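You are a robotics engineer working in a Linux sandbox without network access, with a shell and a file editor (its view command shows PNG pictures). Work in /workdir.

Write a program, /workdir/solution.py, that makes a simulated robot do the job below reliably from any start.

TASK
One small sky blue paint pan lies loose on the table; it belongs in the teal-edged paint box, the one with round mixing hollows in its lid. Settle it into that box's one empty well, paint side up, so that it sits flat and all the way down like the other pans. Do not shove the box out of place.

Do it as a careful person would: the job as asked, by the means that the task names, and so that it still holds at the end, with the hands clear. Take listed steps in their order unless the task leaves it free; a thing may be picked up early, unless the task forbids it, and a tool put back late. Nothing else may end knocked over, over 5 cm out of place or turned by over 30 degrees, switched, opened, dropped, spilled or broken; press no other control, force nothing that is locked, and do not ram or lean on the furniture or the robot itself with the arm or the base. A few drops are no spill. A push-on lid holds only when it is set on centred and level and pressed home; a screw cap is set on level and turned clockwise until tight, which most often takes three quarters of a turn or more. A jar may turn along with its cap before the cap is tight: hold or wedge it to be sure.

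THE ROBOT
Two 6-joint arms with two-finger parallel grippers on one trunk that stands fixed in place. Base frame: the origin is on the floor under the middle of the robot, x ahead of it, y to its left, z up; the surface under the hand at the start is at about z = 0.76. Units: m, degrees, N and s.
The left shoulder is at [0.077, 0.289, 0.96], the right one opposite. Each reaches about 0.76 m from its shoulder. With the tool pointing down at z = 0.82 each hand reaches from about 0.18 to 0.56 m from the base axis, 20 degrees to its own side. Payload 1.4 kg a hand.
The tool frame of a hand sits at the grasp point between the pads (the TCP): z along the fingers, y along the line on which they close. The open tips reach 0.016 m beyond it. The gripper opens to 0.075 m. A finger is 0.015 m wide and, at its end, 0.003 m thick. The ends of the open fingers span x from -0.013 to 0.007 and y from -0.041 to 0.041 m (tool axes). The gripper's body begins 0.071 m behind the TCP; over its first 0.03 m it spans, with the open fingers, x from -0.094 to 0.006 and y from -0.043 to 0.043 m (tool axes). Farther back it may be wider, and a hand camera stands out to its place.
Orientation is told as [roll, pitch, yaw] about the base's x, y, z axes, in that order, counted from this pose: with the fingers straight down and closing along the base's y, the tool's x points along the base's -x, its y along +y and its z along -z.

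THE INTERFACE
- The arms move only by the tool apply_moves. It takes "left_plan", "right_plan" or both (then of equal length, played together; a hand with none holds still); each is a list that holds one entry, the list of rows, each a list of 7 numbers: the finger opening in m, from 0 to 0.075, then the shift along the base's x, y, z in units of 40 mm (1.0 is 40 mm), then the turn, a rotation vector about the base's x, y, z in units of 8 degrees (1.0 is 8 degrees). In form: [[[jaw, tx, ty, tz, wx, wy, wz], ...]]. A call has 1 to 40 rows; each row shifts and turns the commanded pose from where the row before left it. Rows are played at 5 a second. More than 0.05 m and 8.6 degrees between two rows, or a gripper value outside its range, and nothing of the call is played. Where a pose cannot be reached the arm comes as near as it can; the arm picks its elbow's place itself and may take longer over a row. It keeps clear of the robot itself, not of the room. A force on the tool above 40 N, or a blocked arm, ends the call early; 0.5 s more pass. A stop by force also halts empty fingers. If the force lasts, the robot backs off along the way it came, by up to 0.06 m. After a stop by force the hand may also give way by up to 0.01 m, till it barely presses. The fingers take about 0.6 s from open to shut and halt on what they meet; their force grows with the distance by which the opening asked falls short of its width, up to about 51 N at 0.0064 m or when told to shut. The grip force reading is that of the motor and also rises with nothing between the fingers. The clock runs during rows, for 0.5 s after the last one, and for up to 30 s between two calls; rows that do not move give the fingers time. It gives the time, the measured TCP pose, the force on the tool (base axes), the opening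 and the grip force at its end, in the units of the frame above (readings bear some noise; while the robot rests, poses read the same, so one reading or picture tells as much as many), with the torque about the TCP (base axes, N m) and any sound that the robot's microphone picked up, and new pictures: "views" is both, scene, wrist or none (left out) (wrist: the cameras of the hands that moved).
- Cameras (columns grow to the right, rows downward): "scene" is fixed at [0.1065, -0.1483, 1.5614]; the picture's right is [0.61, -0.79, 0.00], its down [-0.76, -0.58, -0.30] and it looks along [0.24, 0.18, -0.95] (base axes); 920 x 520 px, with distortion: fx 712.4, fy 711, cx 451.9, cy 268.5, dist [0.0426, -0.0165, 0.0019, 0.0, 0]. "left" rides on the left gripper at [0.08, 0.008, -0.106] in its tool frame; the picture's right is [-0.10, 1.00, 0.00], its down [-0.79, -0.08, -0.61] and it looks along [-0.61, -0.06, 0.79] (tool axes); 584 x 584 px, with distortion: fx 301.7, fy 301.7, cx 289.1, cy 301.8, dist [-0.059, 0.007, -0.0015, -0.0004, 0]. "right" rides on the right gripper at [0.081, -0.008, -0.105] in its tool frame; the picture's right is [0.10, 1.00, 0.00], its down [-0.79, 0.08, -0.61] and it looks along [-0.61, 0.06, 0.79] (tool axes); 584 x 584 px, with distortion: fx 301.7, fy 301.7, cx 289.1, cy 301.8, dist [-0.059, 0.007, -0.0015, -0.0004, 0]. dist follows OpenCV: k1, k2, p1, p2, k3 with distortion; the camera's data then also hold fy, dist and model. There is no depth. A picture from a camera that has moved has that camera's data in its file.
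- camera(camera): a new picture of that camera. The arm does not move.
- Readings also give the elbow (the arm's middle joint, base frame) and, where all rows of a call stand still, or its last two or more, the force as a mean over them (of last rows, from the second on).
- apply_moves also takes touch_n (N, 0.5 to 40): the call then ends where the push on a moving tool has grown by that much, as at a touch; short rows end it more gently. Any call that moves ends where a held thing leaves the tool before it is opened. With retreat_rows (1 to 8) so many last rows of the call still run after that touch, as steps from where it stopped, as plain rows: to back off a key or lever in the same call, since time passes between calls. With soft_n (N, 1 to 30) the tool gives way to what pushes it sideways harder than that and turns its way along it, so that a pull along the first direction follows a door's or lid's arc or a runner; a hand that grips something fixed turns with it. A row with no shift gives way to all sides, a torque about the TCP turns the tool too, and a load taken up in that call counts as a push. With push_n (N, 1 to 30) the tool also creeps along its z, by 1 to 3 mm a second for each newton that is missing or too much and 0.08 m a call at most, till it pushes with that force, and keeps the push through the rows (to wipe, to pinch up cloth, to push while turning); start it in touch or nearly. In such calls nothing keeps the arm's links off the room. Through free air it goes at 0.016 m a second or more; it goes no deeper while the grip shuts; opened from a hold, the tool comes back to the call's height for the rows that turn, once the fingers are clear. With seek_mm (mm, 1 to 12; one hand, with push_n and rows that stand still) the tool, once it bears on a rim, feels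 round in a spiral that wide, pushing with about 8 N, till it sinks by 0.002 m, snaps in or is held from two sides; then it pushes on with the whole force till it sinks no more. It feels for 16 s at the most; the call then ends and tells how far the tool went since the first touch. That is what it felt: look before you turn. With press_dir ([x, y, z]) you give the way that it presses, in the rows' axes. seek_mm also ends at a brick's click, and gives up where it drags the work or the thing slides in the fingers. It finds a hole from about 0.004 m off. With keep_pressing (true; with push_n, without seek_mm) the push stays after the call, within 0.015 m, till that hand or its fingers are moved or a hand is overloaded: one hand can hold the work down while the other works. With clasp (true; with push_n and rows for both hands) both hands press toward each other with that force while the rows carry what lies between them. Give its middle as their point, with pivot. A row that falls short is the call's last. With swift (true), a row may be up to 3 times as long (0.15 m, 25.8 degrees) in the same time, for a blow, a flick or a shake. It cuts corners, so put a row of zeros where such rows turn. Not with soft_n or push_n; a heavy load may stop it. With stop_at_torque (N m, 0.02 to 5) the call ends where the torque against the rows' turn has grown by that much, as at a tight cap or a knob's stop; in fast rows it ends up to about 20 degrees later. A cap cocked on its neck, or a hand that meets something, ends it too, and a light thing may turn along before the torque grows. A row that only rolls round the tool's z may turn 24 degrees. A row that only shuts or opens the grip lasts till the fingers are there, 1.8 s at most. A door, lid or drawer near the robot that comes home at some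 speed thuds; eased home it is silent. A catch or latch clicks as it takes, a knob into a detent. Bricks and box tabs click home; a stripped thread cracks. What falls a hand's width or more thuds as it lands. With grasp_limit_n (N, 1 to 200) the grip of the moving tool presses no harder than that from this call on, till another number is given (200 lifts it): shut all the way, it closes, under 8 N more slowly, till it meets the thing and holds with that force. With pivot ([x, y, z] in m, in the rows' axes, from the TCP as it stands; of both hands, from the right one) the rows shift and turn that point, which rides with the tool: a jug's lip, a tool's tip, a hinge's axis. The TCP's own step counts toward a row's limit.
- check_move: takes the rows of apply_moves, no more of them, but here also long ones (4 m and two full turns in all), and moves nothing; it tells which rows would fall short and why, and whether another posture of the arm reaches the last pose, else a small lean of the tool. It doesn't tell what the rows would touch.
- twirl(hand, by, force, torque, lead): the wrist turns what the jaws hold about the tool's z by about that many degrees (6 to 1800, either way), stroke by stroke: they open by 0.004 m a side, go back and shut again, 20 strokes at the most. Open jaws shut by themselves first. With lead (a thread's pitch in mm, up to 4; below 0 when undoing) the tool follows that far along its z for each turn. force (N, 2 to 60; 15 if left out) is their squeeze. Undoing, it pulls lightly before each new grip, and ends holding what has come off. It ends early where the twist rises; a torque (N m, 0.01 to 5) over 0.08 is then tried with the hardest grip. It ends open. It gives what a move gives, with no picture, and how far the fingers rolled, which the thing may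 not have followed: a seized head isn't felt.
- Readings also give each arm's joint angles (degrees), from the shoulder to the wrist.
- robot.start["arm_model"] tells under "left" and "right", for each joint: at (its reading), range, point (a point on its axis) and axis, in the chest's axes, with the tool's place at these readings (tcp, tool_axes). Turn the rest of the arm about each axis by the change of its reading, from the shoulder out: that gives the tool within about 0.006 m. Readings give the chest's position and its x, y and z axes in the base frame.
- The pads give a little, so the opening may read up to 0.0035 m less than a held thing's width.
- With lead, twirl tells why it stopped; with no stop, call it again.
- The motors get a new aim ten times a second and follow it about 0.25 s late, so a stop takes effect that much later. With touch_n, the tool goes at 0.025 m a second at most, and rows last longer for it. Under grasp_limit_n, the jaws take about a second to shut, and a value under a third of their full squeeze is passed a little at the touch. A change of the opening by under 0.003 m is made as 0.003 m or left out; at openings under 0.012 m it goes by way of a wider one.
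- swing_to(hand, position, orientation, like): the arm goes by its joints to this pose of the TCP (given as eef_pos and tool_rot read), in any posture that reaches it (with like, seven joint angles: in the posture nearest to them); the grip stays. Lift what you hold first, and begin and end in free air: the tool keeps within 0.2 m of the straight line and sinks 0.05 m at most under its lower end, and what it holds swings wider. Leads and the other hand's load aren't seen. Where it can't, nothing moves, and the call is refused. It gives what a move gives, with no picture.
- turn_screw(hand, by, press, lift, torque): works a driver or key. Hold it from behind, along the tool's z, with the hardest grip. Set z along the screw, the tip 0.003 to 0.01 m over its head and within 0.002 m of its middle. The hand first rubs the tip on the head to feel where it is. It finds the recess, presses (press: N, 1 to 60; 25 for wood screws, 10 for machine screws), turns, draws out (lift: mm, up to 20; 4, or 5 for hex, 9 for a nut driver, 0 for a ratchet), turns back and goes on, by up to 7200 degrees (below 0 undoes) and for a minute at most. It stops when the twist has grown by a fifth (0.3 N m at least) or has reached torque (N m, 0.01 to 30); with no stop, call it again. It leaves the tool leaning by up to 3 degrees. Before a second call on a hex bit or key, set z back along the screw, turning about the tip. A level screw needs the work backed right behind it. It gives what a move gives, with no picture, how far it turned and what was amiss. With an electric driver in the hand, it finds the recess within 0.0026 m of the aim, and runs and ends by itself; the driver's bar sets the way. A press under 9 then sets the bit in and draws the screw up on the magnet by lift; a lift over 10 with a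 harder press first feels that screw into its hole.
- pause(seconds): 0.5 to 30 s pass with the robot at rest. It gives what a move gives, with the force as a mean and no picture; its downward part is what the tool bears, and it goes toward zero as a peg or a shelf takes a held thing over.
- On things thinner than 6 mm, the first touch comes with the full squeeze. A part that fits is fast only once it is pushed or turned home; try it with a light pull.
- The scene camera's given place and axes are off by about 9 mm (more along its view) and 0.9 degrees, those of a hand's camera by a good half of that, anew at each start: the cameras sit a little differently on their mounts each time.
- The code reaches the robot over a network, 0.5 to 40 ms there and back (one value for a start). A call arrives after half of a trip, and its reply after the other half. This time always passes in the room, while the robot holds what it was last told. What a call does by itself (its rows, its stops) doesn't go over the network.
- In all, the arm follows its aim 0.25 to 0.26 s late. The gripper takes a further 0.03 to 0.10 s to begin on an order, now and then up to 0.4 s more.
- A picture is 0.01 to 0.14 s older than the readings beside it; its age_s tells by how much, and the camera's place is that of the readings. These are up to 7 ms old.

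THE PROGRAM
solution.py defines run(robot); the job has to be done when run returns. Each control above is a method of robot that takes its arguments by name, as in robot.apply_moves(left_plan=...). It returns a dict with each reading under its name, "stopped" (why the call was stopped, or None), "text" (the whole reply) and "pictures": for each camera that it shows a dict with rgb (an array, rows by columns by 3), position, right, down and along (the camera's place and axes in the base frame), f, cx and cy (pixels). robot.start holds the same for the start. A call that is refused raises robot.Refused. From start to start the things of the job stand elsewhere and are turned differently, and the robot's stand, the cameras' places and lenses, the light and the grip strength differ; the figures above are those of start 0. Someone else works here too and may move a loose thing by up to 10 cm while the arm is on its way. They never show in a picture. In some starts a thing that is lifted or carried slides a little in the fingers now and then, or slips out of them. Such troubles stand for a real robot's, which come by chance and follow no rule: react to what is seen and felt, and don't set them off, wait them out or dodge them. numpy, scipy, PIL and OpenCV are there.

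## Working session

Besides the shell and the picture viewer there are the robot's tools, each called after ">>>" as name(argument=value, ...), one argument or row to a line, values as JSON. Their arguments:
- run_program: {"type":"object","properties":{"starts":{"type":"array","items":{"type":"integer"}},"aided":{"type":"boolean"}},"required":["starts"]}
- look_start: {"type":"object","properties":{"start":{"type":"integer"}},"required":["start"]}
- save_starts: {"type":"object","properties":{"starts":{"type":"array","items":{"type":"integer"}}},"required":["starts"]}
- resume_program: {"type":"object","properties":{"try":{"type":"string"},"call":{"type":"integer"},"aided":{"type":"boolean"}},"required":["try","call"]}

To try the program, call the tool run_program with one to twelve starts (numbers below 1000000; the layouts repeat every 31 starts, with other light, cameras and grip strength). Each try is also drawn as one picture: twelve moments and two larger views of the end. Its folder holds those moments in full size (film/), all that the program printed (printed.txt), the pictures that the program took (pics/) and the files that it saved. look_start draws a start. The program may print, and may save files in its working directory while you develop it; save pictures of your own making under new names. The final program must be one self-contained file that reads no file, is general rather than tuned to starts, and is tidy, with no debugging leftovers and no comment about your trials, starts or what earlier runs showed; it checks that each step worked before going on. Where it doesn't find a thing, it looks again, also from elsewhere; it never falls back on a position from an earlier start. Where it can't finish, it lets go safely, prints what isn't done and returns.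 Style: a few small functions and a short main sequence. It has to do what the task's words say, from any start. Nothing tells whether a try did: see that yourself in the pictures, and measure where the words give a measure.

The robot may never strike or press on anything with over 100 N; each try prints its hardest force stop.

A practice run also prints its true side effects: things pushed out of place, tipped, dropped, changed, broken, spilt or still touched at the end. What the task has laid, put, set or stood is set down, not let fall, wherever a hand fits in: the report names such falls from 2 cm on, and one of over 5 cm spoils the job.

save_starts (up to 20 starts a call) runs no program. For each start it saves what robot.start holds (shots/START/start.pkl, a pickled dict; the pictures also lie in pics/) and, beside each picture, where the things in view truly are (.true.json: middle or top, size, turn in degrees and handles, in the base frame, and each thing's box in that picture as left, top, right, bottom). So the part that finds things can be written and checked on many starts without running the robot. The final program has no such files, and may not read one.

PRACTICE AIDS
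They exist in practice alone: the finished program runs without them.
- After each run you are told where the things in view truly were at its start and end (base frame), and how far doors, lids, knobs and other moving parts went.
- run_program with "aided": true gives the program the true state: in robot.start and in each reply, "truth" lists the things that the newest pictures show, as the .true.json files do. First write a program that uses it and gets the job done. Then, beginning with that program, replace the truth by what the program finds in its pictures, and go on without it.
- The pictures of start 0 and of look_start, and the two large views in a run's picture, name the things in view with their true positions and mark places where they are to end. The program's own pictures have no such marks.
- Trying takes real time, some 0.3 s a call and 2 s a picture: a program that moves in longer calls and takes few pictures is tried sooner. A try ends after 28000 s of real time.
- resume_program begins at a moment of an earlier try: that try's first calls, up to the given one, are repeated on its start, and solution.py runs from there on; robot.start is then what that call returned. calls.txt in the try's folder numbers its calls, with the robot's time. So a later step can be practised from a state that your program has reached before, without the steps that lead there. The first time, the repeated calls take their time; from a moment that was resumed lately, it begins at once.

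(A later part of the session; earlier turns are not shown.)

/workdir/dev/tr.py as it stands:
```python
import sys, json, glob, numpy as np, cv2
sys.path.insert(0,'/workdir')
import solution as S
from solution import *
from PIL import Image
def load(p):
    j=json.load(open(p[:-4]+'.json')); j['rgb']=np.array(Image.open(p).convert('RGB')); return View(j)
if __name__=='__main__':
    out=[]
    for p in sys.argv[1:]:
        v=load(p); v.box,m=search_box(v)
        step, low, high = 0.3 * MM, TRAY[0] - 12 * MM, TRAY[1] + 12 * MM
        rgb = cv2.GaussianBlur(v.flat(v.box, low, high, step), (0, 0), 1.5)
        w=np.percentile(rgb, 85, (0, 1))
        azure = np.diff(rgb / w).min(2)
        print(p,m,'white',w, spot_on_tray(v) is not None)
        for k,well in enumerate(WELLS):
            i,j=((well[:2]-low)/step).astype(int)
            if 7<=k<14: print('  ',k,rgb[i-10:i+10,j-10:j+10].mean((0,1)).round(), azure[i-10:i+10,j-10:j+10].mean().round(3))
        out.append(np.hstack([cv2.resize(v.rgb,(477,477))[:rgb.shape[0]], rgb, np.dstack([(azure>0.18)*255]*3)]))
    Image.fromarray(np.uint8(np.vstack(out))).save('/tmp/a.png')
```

View /workdir/runs/026_start7023/film.png

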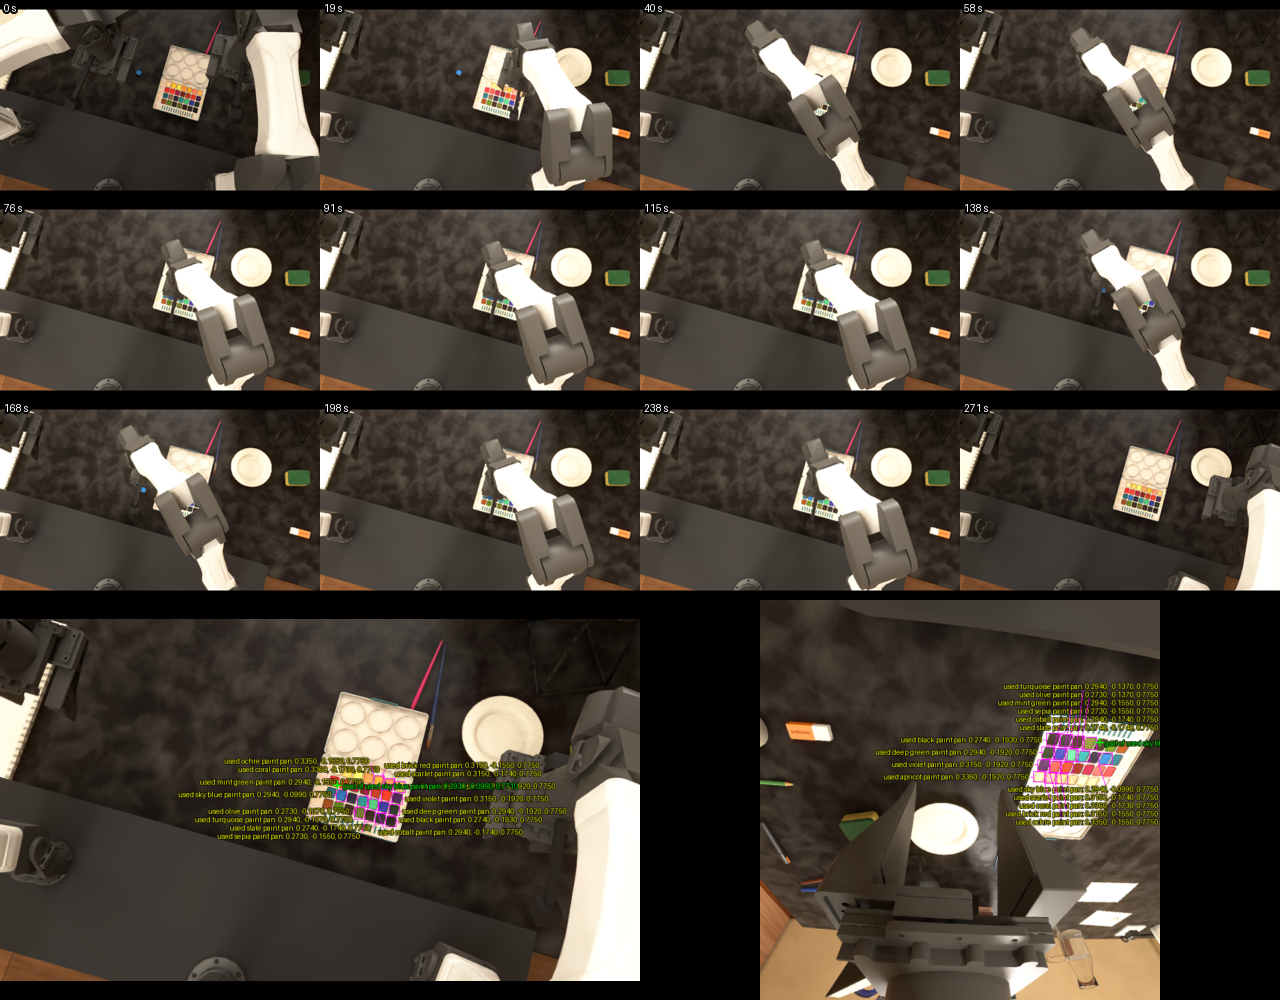

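```bash
cd /workdir && cat dev/seq.py; sed -n 520,892p solution.py
```

```text
import sys; sys.path.insert(0,'/workdir/dev')
from tr import *
d=sys.argv[1]; first=int(sys.argv[2]); tiles=[]
for p in sorted(glob.glob(d+'/pics/*.png')):
    if 'scene' in p or int(p.split('/')[-1][:3])<first: continue
    v=load(p)
    if v.pose[2,3]>0.955: continue
    t=cv2.resize(np.uint8(v.rgb[225:345,235:355]),(180,180),interpolation=cv2.INTER_CUBIC)
    cv2.putText(t,p.split('/')[-1][:5]+' %d'%(v.pose[2,3]*1000),(2,14),0,0.5,(255,0,0),2); tiles.append(t)
n=9
while len(tiles)%n: tiles.append(tiles[0]*0)
Image.fromarray(np.vstack([np.hstack(tiles[i:i+n]) for i in range(0,len(tiles),n)])).save(sys.argv[3])
        raise Trouble('the hand has met nothing where it should')

    def set_jaw(self, opening):
        self.jaw = opening
        self.rest(3, grasp_limit_n=20)

    def table(self):
        return TABLE_Z if self.box is None else self.box[2, 3] - TRAY_HEIGHT

    def look(self):
        """Take a picture; if it shows the box, correct the idea of the hand and the box by it."""
        self.rest(1, views='wrist')
        view = View(self.reading['pictures'][self.side])
        view.pose = self.hand() @ self.eye
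        if self.box is None:
            return view
        box, marks = fit_box(view, inv(view.pose) @ self.box)
        if marks < 33:
            box, marks = max((box, marks), search_box(view), key=lambda fit: fit[1])
        if marks >= 22:
            read, plane = self.read(), self.bearing(self.read())
            if abs(yaw_of(inv(self.box) @ read @ self.eye @ box)) > 14:
                self.box = levelled(view.pose @ box)
            self.askew = plane.T @ (self.box @ inv(read @ self.eye @ box))[:3, :3] @ plane
            view.pose, view.box = self.hand() @ self.eye, box
            self.box = view.pose @ box
        return view


# ---------------------------------------------------------------- looking about

def park(arm):
    arm.rise(CLEAR)
    arm.move(shift(0.27, 0.33 * np.sign(arm.pivots[0, 1]), TABLE_Z + 0.19))


def survey(robot, arms):
    """Pictures of the whole table: from above with the arms aside, then from the hands."""
    for arm in arms:
        park(arm)
    yield View(robot.camera(camera='scene')['pictures']['scene'])
    for arm in arms:
        for x, y in ((0.26, 0.25), (0.26, 0.05), (0.36, 0.07), (0.42, 0.25)):
            arm.move(shift(x, y * np.sign(arm.pivots[0, 1]), TABLE_Z + 0.14))
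            yield arm.look()
        park(arm)


def find_box(robot, arms):
    first = [View(picture) for _, picture in sorted(robot.start['pictures'].items(), reverse=True)]
    for view in chain(first, survey(robot, arms)):
        box, marks = search_box(view)
        if marks >= 22:
            box = levelled(view.pose @ box)
            return shift(z=TABLE_Z + TRAY_HEIGHT - box[2, 3]) @ box
    raise Trouble('the paint box was not found')


def box_views(arm):
    """Pictures of the whole tray from several sides."""
    arm.jaw = 0.06
    for x, y, z in ((30, 0, 65), (15, -30, 55), (15, 30, 55), (30, 0, 95), (0, 0, 130)):
        arm.move(shift(x * MM, y * MM, z * MM) @ shift(*arm.box[:3, 3]))
        view = arm.look()
        if view.box is not None:
            yield view


def find_well(arm):
    """Number of the empty well, once it stands out from two or more sides, and a picture of the tray."""
    views = []
    for view in box_views(arm):
        views.append(view)
        total = sum(map(shading, views))
        second, best = np.argsort(total)[-2:]
        if len(views) >= 2 and total[best] > 1.5 * total[second]:
            return int(best), views[0]
    raise Trouble('the empty well was not found')


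def find_on_tray(arm, before):
    for view in box_views(arm):
        return spot_on_tray(view, before)
    raise Trouble('the paint box is no longer in sight')


def find_pan(robot, arms):
    """Look from the hand that was last at work, then from above and all round."""
    arms[0].rise(CLEAR)
    for view in chain([arms[0].look()], survey(robot, arms)):
        pan = spot_pan(view, TABLE_Z)
        if pan is not None:
            return slide(pan, view.pose, TABLE_Z + PAN[2] - pan[2, 3])
    raise Trouble('the loose pan was not found')


def face_lid(arm, distance):
    """Hold the fingertips between the camera and the lid."""
    lid = shift(*apply(arm.box, on_plane(LID.mean(0) - (10 * MM, 0))))
    toward = yaw_of(arm.bearing(lid))
    back = shift(*spin([0, -SIGHT_SLANT, 0]) @ [0, 0, distance])
    poses = [lid @ turn('yz', (-lean, toward if lean else 0)) @ back for lean in (0, 10, 20, 30)]
    arm.move(next((p for p in poses if arm.leeway(p) > 3), poses[-1]))


def camera_place(arm, view):
    """Where the camera sits on the hand, if the picture shows both fingertips."""
    half = arm.opening() / 2 + TIP_CORNER[1]
    rays = [find_fingertip(view, inv(arm.eye) @ shift(TIP_CORNER[0], side * half), side) for side in (-1, 1)]
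    if any(ray is None for ray in rays):
        return None
    a, b = np.array(rays) @ arm.eye[:3, :3].T
    (s, t), misfit = np.linalg.lstsq(np.column_stack([-a, b]), [0, 2 * half, 0], rcond=None)[:2]
    return TIP_CORNER * (1, 0, 1) - (s * a + t * b) / 2 if np.sqrt(misfit) < 2.5 * MM else None


def learn_fingertips(arm):
    """Find the camera's place on the hand from two pictures of the fingertips that agree."""
    face_lid(arm, 0.14)
    arm.look()
    places = []
    for distance, arm.jaw in ((0.065, 0.05), (0.06, 0.058), (0.075, 0.045), (0.05, 0.064), (0.085, 0.04)):
        face_lid(arm, distance)
        place = camera_place(arm, arm.look())
        if place is None:
            continue
        places.append(place)
        alike = [p for p in places if norm(p - place) < 1.5 * MM]
        if len(alike) >= 2:
            change = np.mean(alike, 0) - arm.eye[:3, 3]
            arm.eye, arm.box = shift(*change) @ arm.eye, shift(*arm.hand()[:3, :3] @ change) @ arm.box
            arm.knows_fingertips = True
            return
    raise Trouble('the fingertips could not be made out')


# ---------------------------------------------------------------- handling the pan

def awkwardness(arm, hand):
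    """A cost for a pose that strains the joints, is close to the box or the stand, sees badly or is far round."""
    leeway = min(arm.leeway(hand), arm.leeway(shift(z=CLEAR) @ hand))
    to_box = outside(BOX, apply(inv(arm.box) @ hand, HULL)) / MM
    to_stand = outside(STAND, apply(hand, HULL)) / MM
    cost = max(10 - leeway, 0) + 8 * np.clip(4 - to_box, 0, 12) + 8 * max(4 - to_stand, 0)
    cost += 10 * sum(norm((hand - spot)[:2, 3]) < 20 * MM and norm(spin_of(hand @ inv(spot))) < 45
                     for spot in arm.blind_spots)
    return cost + abs(yaw_of(hand) - yaw_of(arm.hand())) / 30 if leeway > 2 else np.inf


def best_grip(arm, pan):
    """The cost and the pose of the best hand around the pan, with the fingertips on its ground."""
    grips = [(np.inf, None)]
    for lean, yaw, skew in product((0, 15, 28, 35), (0, 90, 180, 270), (0, -15, 15)):
        hand = pan @ shift(z=-PAN[2]) @ turn('yz', (-lean, yaw + skew))
        grips.append((awkwardness(arm, hand) + lean + 12 * bool(yaw % 180) + 4 * abs(skew), hand))
    return min(grips, key=lambda grip: grip[0])


def hover(arm, pan):
    """Home in on the pan till the hand stands over it. Gives the pan's pose and that for the grip."""
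    height, arm.jaw = CLEAR, 25 * MM
    for _ in range(8):
        grip = best_grip(arm, pan)[1]
        if grip is None:
            raise Trouble('the pan is out of reach')
        arm.rise(height - 0.015)
        arm.move(shift(z=height) @ grip)
        was, pan = pan, spot_pan(arm.look(), arm.table())
        if pan is None:
            arm.blind_spots.append(grip)
            raise Trouble('the pan is not where it was seen')
        off, turned = norm((pan - was)[:2, 3]), (yaw_of(inv(was) @ pan) + 90) % 180 - 90
        if height < CLEAR and off < 4 * MM and abs(turned) < 5:
            return pan, pose(spin([0, 0, turned]) @ grip[:3, :3], pan[:3, 3] - (0, 0, PAN[2]))
        height = CLEAR if off > 0.04 else CLEAR / 2
    raise Trouble('the hand does not come to rest over the pan')


def hover_over_tray(arm, paint):
    """The same for a pan that has come to lie on the tray or askew in the well."""
    middle = slide(paint, inv(arm.box) @ arm.hand() @ arm.eye, PAN[2] / 2)
    middle = max((middle @ turn('z', yaw) for yaw in (0, 180)), key=lambda grip: arm.leeway(arm.box @ grip))
    arm.jaw = 32 * MM
    arm.move(arm.box @ middle @ shift(z=30 * MM))
    arm.look()
    return arm.box @ middle @ shift(z=PAN[2] / 2), arm.box @ middle @ shift(z=-PAN[2] / 2)


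def pick_up(arm, pan, grip, height):
    """Feel for the ground with the open fingertips, then take the pan with them at a height over it."""
    camera = arm.hand() @ arm.eye
    arm.ease(shift(z=25 * MM) @ grip)
    arm.touch_down(grip)
    ground = apply(arm.hand(), [TIP_CORNER[0], 0, 0])[2]
    if abs(ground + PAN[2] - pan[2, 3]) > 6 * MM:
        raise Trouble('the fingers have not come down beside the pan')
    pan = slide(pan, camera, ground + PAN[2] - pan[2, 3])
    arm.ease_exactly(pose(grip[:3, :3], pan[:3, 3] + (0, 0, height - PAN[2])))
    arm.set_jaw(0.0)
    if not PAN[1] - 4 * MM < arm.opening() < PAN[0] + 2 * MM:
        arm.set_jaw(25 * MM)
        raise Trouble('the fingers have missed the pan')
    held = inv(arm.hand()) @ pan
    arm.held = shift(held[0, 3], 0, held[2, 3]) @ turn('zy', (90 * (abs(held[1, 0]) > 0.7), tilt_of(grip)))
    arm.move(shift(z=np.clip(arm.box[2, 3] - ground, 0, TRAY_HEIGHT) + 15 * MM) @ arm.hand(), 0.008)


def fits_well(held):
    """Whether the pan is held square, across its short side, and stands out below the fingertips."""
    return norm(spin_of(held)) < 5 and PAN[2] - held[2, 3] > 2.3 * MM


def let_go(arm):
    """Open the fingers just enough and draw them up."""
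    arm.held = None
    arm.set_jaw(arm.opening() + 5 * MM)
    arm.ease(shift(z=15 * MM) @ arm.hand(), 2 * MM)


def lay_aside(arm):
    """Set the pan down square beside the box, where either hand can take it."""
    hands = [arm.box @ shift(*place, PAN[2] - TRAY_HEIGHT) @ turn('z', yaw) @ inv(arm.held)
             for place, yaw in product(SPARE_PLACES, (0, 180))]
    hand = min(hands, key=lambda hand: awkwardness(arm, hand))
    arm.move(shift(z=35 * MM) @ hand, 0.015)
    arm.touch_down(shift(z=4 * MM) @ hand)
    arm.ease(arm.hand(), in_touch=True)
    let_go(arm)


def over_well(arm, well, offset, tilt=4):
    """The hand's pose that brings the pan's bottom to an offset from the well's mouth, one corner first."""
    return arm.box @ shift(*WELLS[well] + offset) @ turn('xy', (tilt, -tilt)) @ shift(z=PAN[2]) @ inv(arm.held)


def watch(arm, well):
    """See how the pan sits in the fingers. Gives the offset of its bottom from the well's mouth."""
    view = arm.look()
    for reach in (4, 3, 2, 2):
        far, _, near, _ = np.median(edge_gaps(view, inv(arm.eye) @ arm.held, reach * MM, False), 1)
        arm.held = arm.held @ shift(x=-near)
    if view.box is None or not -2.3 * MM < far + near < 1.0 * MM or arm.opening() < PAN[1] - 4 * MM:
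        raise Trouble('the pan no longer sits square in the fingers over the box')
    return apply(inv(arm.box) @ arm.hand() @ arm.held, [0, 0, -PAN[2]]) - WELLS[well]


def insert(arm, well):
    """Dip the pan's low corner into the well and slide it toward the well's corner till it sinks."""
    aim = np.array([1.0, 1.2, -3.0]) * MM
    arm.move(over_well(arm, well, (*aim[:2], 14 * MM)), 0.015)
    watch(arm, well)
    for _ in range(4):
        arm.ease(over_well(arm, well, (*aim[:2], 4 * MM)))
        if norm((watch(arm, well) - aim)[:2]) < 1.2 * MM:
            break
    for enough in np.linspace(1.9, 1.2, 8) * MM:
        arm.ease(over_well(arm, well, aim), 1.5 * MM, in_touch=True)
        off = watch(arm, well)
        if off[2] < -enough and np.abs(off[:2]).max() < 1.3 * MM:
            return
        on_rim = off[:2].min() > 0 and off[:2].max() > 1 * MM
        if on_rim:
            arm.held = slide(arm.held, arm.eye, -0.3 * MM - off[2])
        aim[:2] = np.clip(aim[:2] - np.clip(off[:2] + 0.2 * MM, -1.5 * MM, 1.5 * MM), -3.5 * MM, 3.5 * MM)
    raise Trouble('the pan does not go into the well')


def looks_seated(paint, well):
    return paint is not None and norm(paint[:3, 3] - WELLS[well]) < 2.5 * MM


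def feels_flush(arm, well):
    """Press lightly on the pan with shut fingertips. Tells whether they come down to the tray's top."""
    arm.jaw = 0.0
    mouth = shift(*WELLS[well])
    arm.move(arm.box @ mouth @ shift(z=25 * MM))
    arm.look()
    arm.ease(arm.box @ mouth @ shift(z=10 * MM))
    arm.look()
    arm.touch_down(arm.box @ mouth @ shift(z=3 * MM))
    arm.look()
    height = (inv(arm.box) @ arm.hand())[2, 3]
    arm.ease(shift(z=15 * MM) @ arm.hand())
    return height < 1 * MM


# ---------------------------------------------------------------- the job

def back_off(arm):
    """End with an empty hand that is clear of everything."""
    if arm.held is not None and arm.opening() > 5 * MM:
        arm.rise(0.038)
        lay_aside(arm)
    arm.held = None
    arm.rise(CLEAR)


def take_turn(arms, arm):
    """Give one arm the room over the table; it then stands first in the list."""
    arms.sort(key=lambda other: other is not arm)
    park(arms[1])
    arm.rise(0.05)
    if not arm.knows_fingertips:
        learn_fingertips(arm)


def get_bearings(robot, arms):
    """Find the box. Gives the arm that is nearer to it, the empty well and a picture of the tray."""
    box = arms[0].box = arms[1].box = find_box(robot, arms)
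    setter = min(arms, key=lambda arm: norm(arm.pivots[0] - box[:3, 3]))
    take_turn(arms, setter)
    return setter, *find_well(setter)


def fetch(robot, arms, setter, well):
    """Take the loose pan to the well, or to the spare place if the grip that it allows will not do."""
    pan = find_pan(robot, arms)
    arm = min(arms, key=lambda arm: best_grip(arm, pan)[0] + 15 * (arm is not setter))
    take_turn(arms, arm)
    pick_up(arm, *hover(arm, pan), height=PAN[2] / 2)
    if arm is setter and fits_well(arm.held):
        insert(arm, well)
        let_go(arm)
    else:
        lay_aside(arm)


def settle_pan(robot, arms, setter, well, before):
    """Go on till the pan looks seated, feels flush and still looks seated after that."""
    for _ in range(5):
        take_turn(arms, setter)
        paint = find_on_tray(setter, before)
        if looks_seated(paint, well):
            flush = feels_flush(setter, well)
            paint = find_on_tray(setter, before)
            if flush and looks_seated(paint, well):
                return
        if paint is None:
            fetch(robot, arms, setter, well)
        else:
            pick_up(setter, *hover_over_tray(setter, paint), height=2 * MM)
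            lay_aside(setter)
    raise Trouble('the pan does not settle in the well')


def clear_hands(robot, arms):
    for arm in arms:
        park(arm)


def persist(step, robot, arms, *known):
    """Do a step of the job; after a trouble, back off and begin it anew."""
    for _ in range(7):
        try:
            back_off(arms[0])
            return step(robot, arms, *known)
        except (Trouble, robot.Refused, cv2.error, LinAlgError) as trouble:
            reason = str(trouble)
    raise Trouble(reason)


def run(robot):
    blind_spots = []
    arms = [Arm(robot, side, blind_spots) for side in ('right', 'left')]
    try:
        try:
            setter, well, before = persist(get_bearings, robot, arms)
            persist(settle_pan, robot, arms, setter, well, before)
            print('The pan sits flush in its well.')
        finally:
            persist(clear_hands, robot, arms)
    except Trouble as trouble:
        print(f'The job is not done: {trouble}.')
```

```bash
cd /workdir && for s in 174 7001 7012 7023 7034 7045 7056 7067 7078 7089 7100; do echo "== $s"; ls runs/026_start$s/pics | grep png | sed 's/.png//' | tr '\n' ' '; echo; done
```

```text
== 174
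000_left 000_right 000_scene 003_right 006_right 008_right 011_right 013_right 017_right 018_right 022_scene 026_right 029_right 034_right 035_right 039_scene 043_right 046_right 061_right 063_right 066_right 069_right 071_right 074_right 081_right 083_right 086_right 091_right 095_right 
== 7001
000_left 000_right 000_scene 003_right 006_right 009_right 011_right 014_right 017_right 018_right 022_scene 026_left 028_left 031_left 033_left 036_left 042_right 043_right 047_scene 051_left 053_left 080_right 081_right 084_right 087_right 100_right 103_right 105_right 108_right 110_right 112_right 119_right 122_right 124_right 129_right 132_right 
== 7012
000_left 000_right 000_scene 004_right 006_right 009_right 011_right 013_right 017_right 018_right 022_right 025_right 030_right 031_right 035_right 038_right 053_right 056_right 059_right 062_right 064_right 067_right 070_right 077_right 079_right 082_right 089_right 093_right 
== 7023
000_left 000_right 000_scene 004_right 006_right 009_right 011_right 014_right 017_right 018_right 022_right 025_right 028_right 031_right 045_right 047_right 050_right 053_right 056_right 059_right 062_right 064_right 067_right 069_right 087_right 088_right 092_right 094_right 106_right 108_right 111_right 113_right 116_right 118_right 120_right 123_right 125_right 132_right 134_right 136_right 141_right 145_right 
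== 7034
000_left 000_right 000_scene 004_right 006_right 009_right 011_right 014_right 017_right 018_right 022_scene 026_right 029_right 042_right 044_right 047_right 050_right 052_right 055_right 058_right 065_right 068_right 070_right 076_right 079_right 
== 7045
000_left 000_right 000_scene 004_right 006_right 009_right 011_right 014_right 017_right 018_right 022_right 025_right 028_right 031_right 055_right 056_right 060_right 063_right 079_right 081_right 084_right 086_right 089_right 091_right 098_right 100_right 103_right 108_right 111_right 
== 7056
000_left 000_right 000_scene 003_right 006_right 009_right 011_right 013_right 017_right 018_right 022_scene 026_right 028_right 032_right 034_right 049_right 051_right 054_right 057_right 060_right 067_right 070_right 072_right 078_right 081_right 
== 7067
000_left 000_right 000_scene 003_right 006_right 008_right 011_right 013_right 017_right 018_right 022_scene 026_left 028_left 031_left 034_left 036_left 066_right 067_right 071_right 074_right 085_right 087_right 090_right 092_right 095_right 102_right 104_right 107_right 112_right 115_right 
== 7078
000_left 000_right 000_scene 004_right 006_right 009_right 011_right 014_right 017_right 018_right 023_right 025_right 039_right 042_right 045_right 047_right 051_right 058_right 061_right 064_right 071_right 075_right 
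== 7089
000_left 000_right 000_scene 004_right 006_right 008_right 011_right 014_right 017_right 018_right 022_right 025_right 040_right 043_right 046_right 049_right 051_right 054_right 057_right 064_right 067_right 069_right 075_right 079_right 
== 7100
000_left 000_right 000_scene 004_right 006_right 009_right 011_right 013_right 017_right 018_right 022_scene 026_left 028_left 030_left 033_left 036_left 068_right 069_right 072_right 075_right 088_right 091_right 093_right 096_right 098_right 101_right 108_right 110_right 112_right 117_right 121_right 
```

```bash
cd /workdir && python3 dev/seq.py runs/026_start7023 20 /tmp/a7023.png; python3 dev/seq.py runs/026_start7001 20 /tmp/a7001.png; python3 dev/seq.py runs/026_start7012 20 /tmp/a7012.png; python3 dev/seq.py runs/026_start174 20 /tmp/a174.png; ls -la /tmp/a7023.png /tmp/a7001.png /tmp/a7012.png /tmp/a174.png
```

```text
-rw-r--r-- 1 agent agent  556551 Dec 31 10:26 /tmp/a174.png
-rw-r--r-- 1 agent agent  591476 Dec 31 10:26 /tmp/a7001.png
-rw-r--r-- 1 agent agent  551583 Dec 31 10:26 /tmp/a7012.png
-rw-r--r-- 1 agent agent 1189913 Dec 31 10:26 /tmp/a7023.png
```

View /tmp/a7023.png

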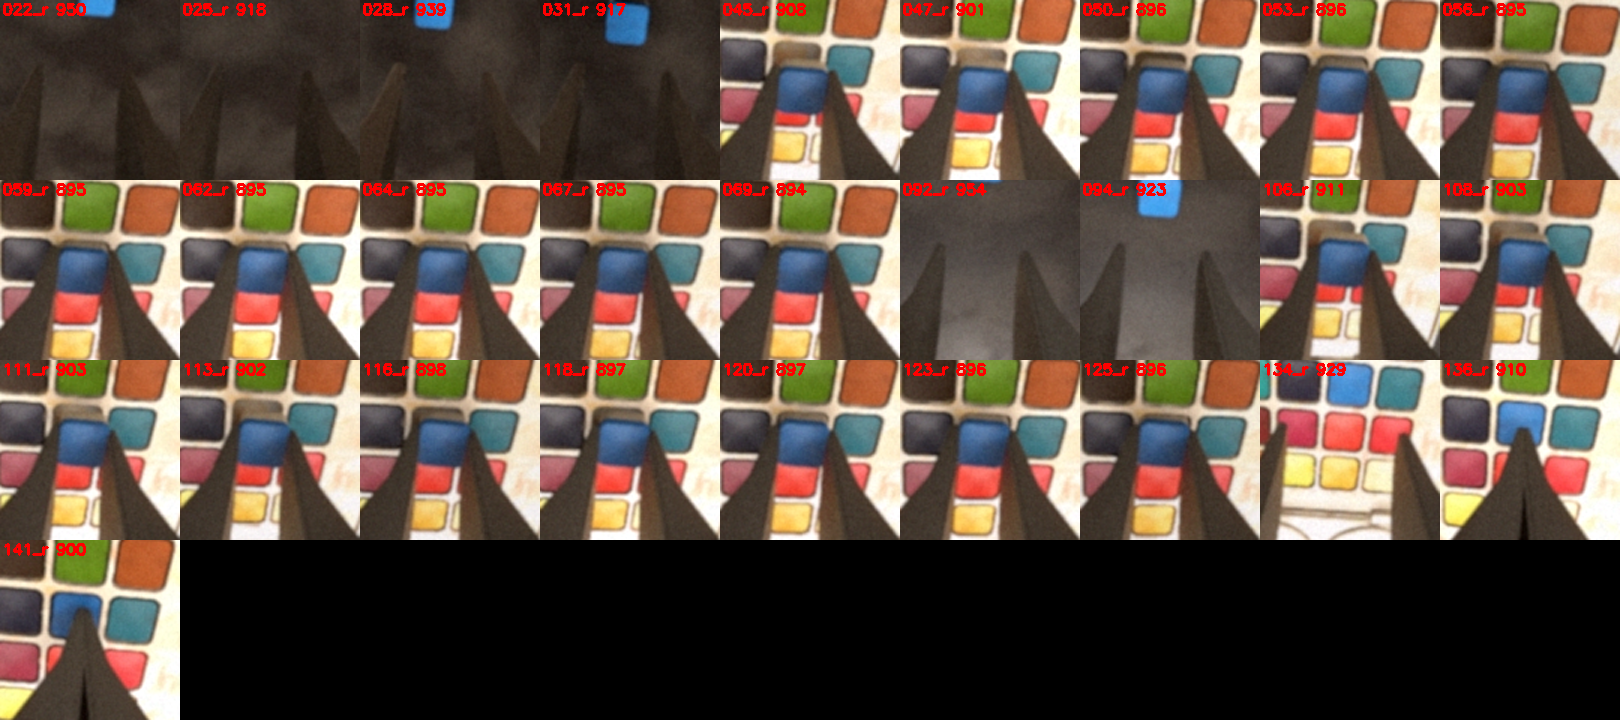

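```bash
cd /workdir && cat > /tmp/m.py <<'E'
import cv2, numpy as np
rows={'174':['022_scene','026_right','029_right','039_scene','043_right','046_right'],
'7012':['018_right','022_right','025_right','031_right','035_right','038_right'],
'7001':['022_scene','033_left','036_left','047_scene','051_left','053_left'],
'7045':['022_right','025_right','028_right','031_right','060_right','063_right']}
out=[]
for s,ps in rows.items():
    t=[]
    for p in ps:
        im=cv2.imread(f'runs/026_start{s}/pics/{p}.png')
        if 'scene' in p: im=im[:,150:670]
        else: im=im[100:420,130:450]
        im=cv2.resize(im,(280,280)); cv2.putText(im,s+' '+p,(3,16),0,0.55,(0,0,255),2); t.append(im)
    out.append(np.hstack(t))
cv2.imwrite('/tmp/m.png',np.vstack(out))
E
python3 /tmp/m.py; for s in 174 7012 7001; do echo == $s; sed -n 14,40p runs/026_start$s/calls.txt | tr '\n' ';'; echo; done
```

```text
== 174
14 20.1 s apply_moves;15 21.3 s apply_moves;16 24.7 s apply_moves;17 25.6 s apply_moves;18 25.7 s camera;19 27.7 s apply_moves;20 33.0 s apply_moves;21 33.8 s apply_moves;22 38.5 s apply_moves;23 39.3 s apply_moves;24 41.0 s apply_moves;25 41.9 s apply_moves;26 44.9 s apply_moves;27 45.6 s apply_moves;28 46.8 s apply_moves;29 50.2 s apply_moves;30 51.2 s apply_moves;31 51.2 s camera;32 53.1 s apply_moves;33 58.4 s apply_moves;34 59.1 s apply_moves;35 63.8 s apply_moves;36 64.5 s apply_moves;37 68.9 s apply_moves;38 74.8 s apply_moves;39 78.4 s apply_moves;40 81.9 s apply_moves;
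== 7012
14 20.7 s apply_moves;15 21.9 s apply_moves;16 23.8 s apply_moves;17 26.2 s apply_moves;18 26.9 s apply_moves;19 28.9 s apply_moves;20 29.7 s apply_moves;21 33.2 s apply_moves;22 34.1 s apply_moves;23 36.3 s apply_moves;24 37.0 s apply_moves;25 38.1 s apply_moves;26 40.0 s apply_moves;27 42.6 s apply_moves;28 43.3 s apply_moves;29 47.7 s apply_moves;30 48.4 s apply_moves;31 52.4 s apply_moves;32 58.3 s apply_moves;33 61.9 s apply_moves;34 65.8 s apply_moves;35 69.1 s apply_moves;36 72.5 s apply_moves;37 75.8 s apply_moves;38 77.8 s apply_moves;39 79.5 s apply_moves;40 82.5 s apply_moves;
== 7001
14 20.5 s apply_moves;15 21.6 s apply_moves;16 25.1 s apply_moves;17 26.0 s apply_moves;18 26.0 s camera;19 28.3 s apply_moves;20 32.0 s apply_moves;21 32.7 s apply_moves;22 35.5 s apply_moves;23 36.2 s apply_moves;24 38.1 s apply_moves;25 38.8 s apply_moves;26 42.3 s apply_moves;27 43.0 s apply_moves;28 44.9 s apply_moves;29 45.7 s apply_moves;30 47.6 s apply_moves;31 48.5 s apply_moves;32 52.4 s apply_moves;33 55.3 s apply_moves;34 56.1 s apply_moves;35 57.1 s apply_moves;36 60.8 s apply_moves;37 61.7 s apply_moves;38 61.7 s camera;39 63.9 s apply_moves;40 67.4 s apply_moves;
```

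View /tmp/m.png

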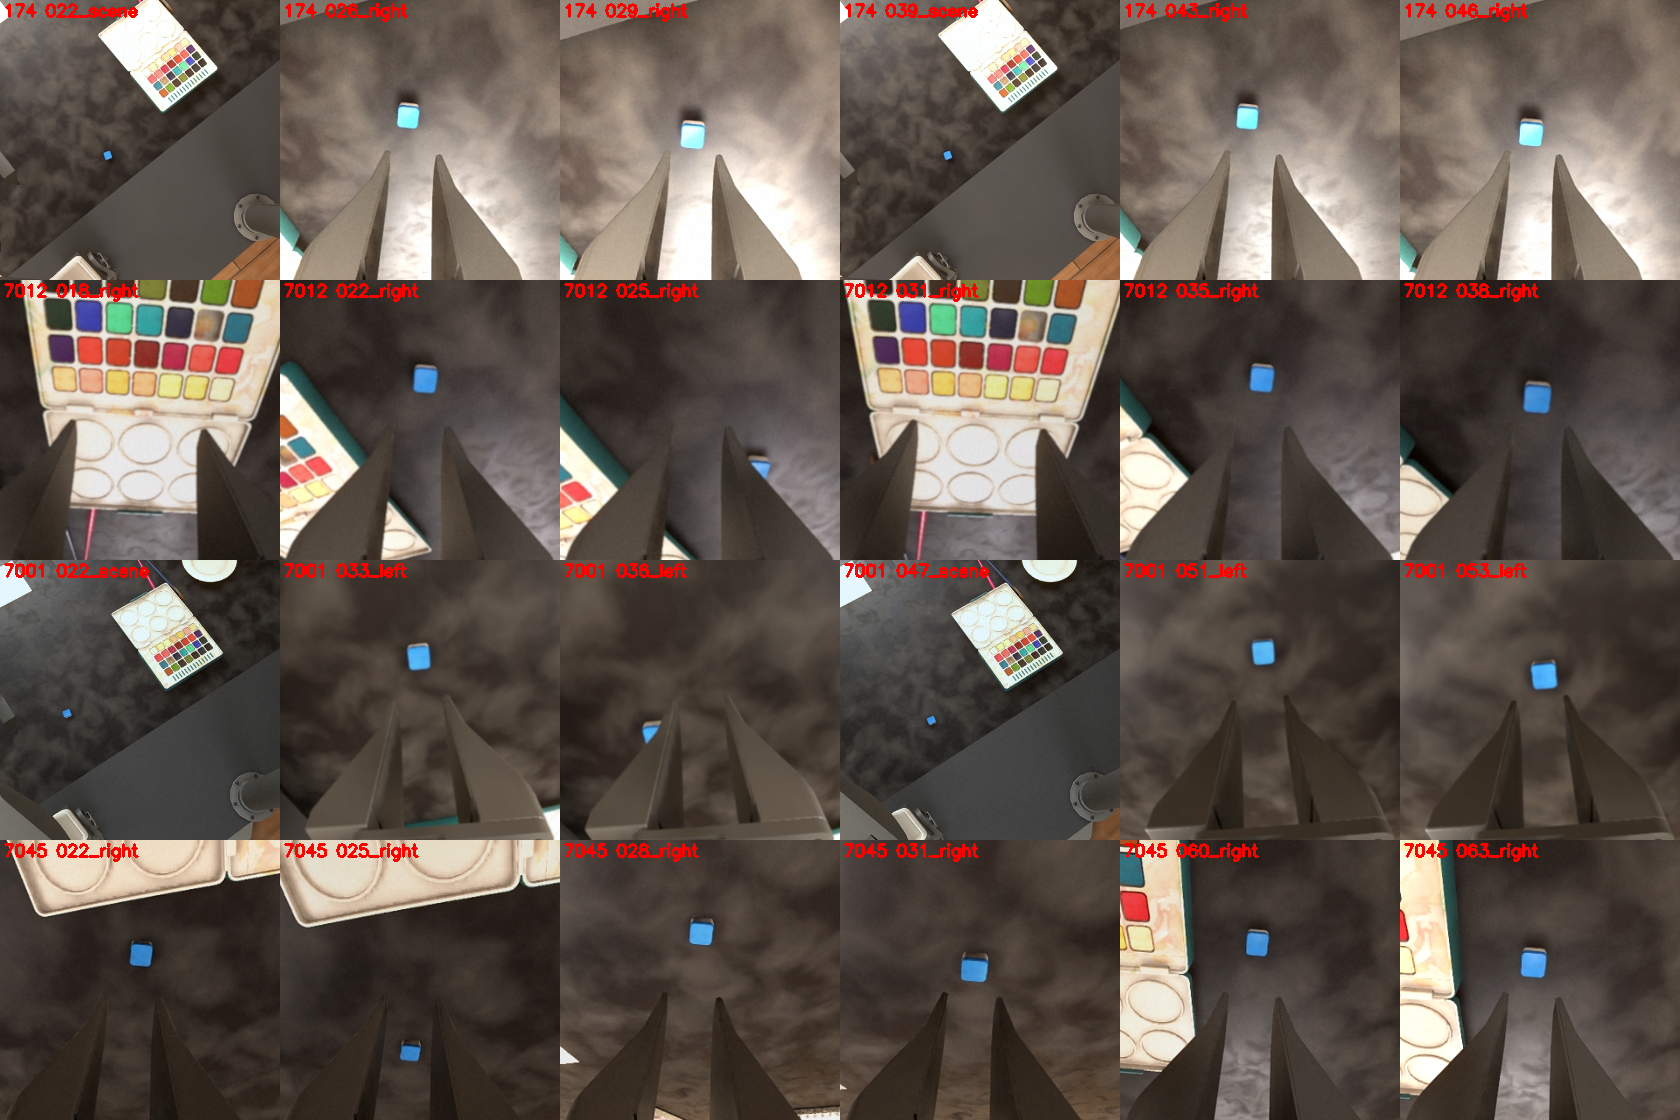

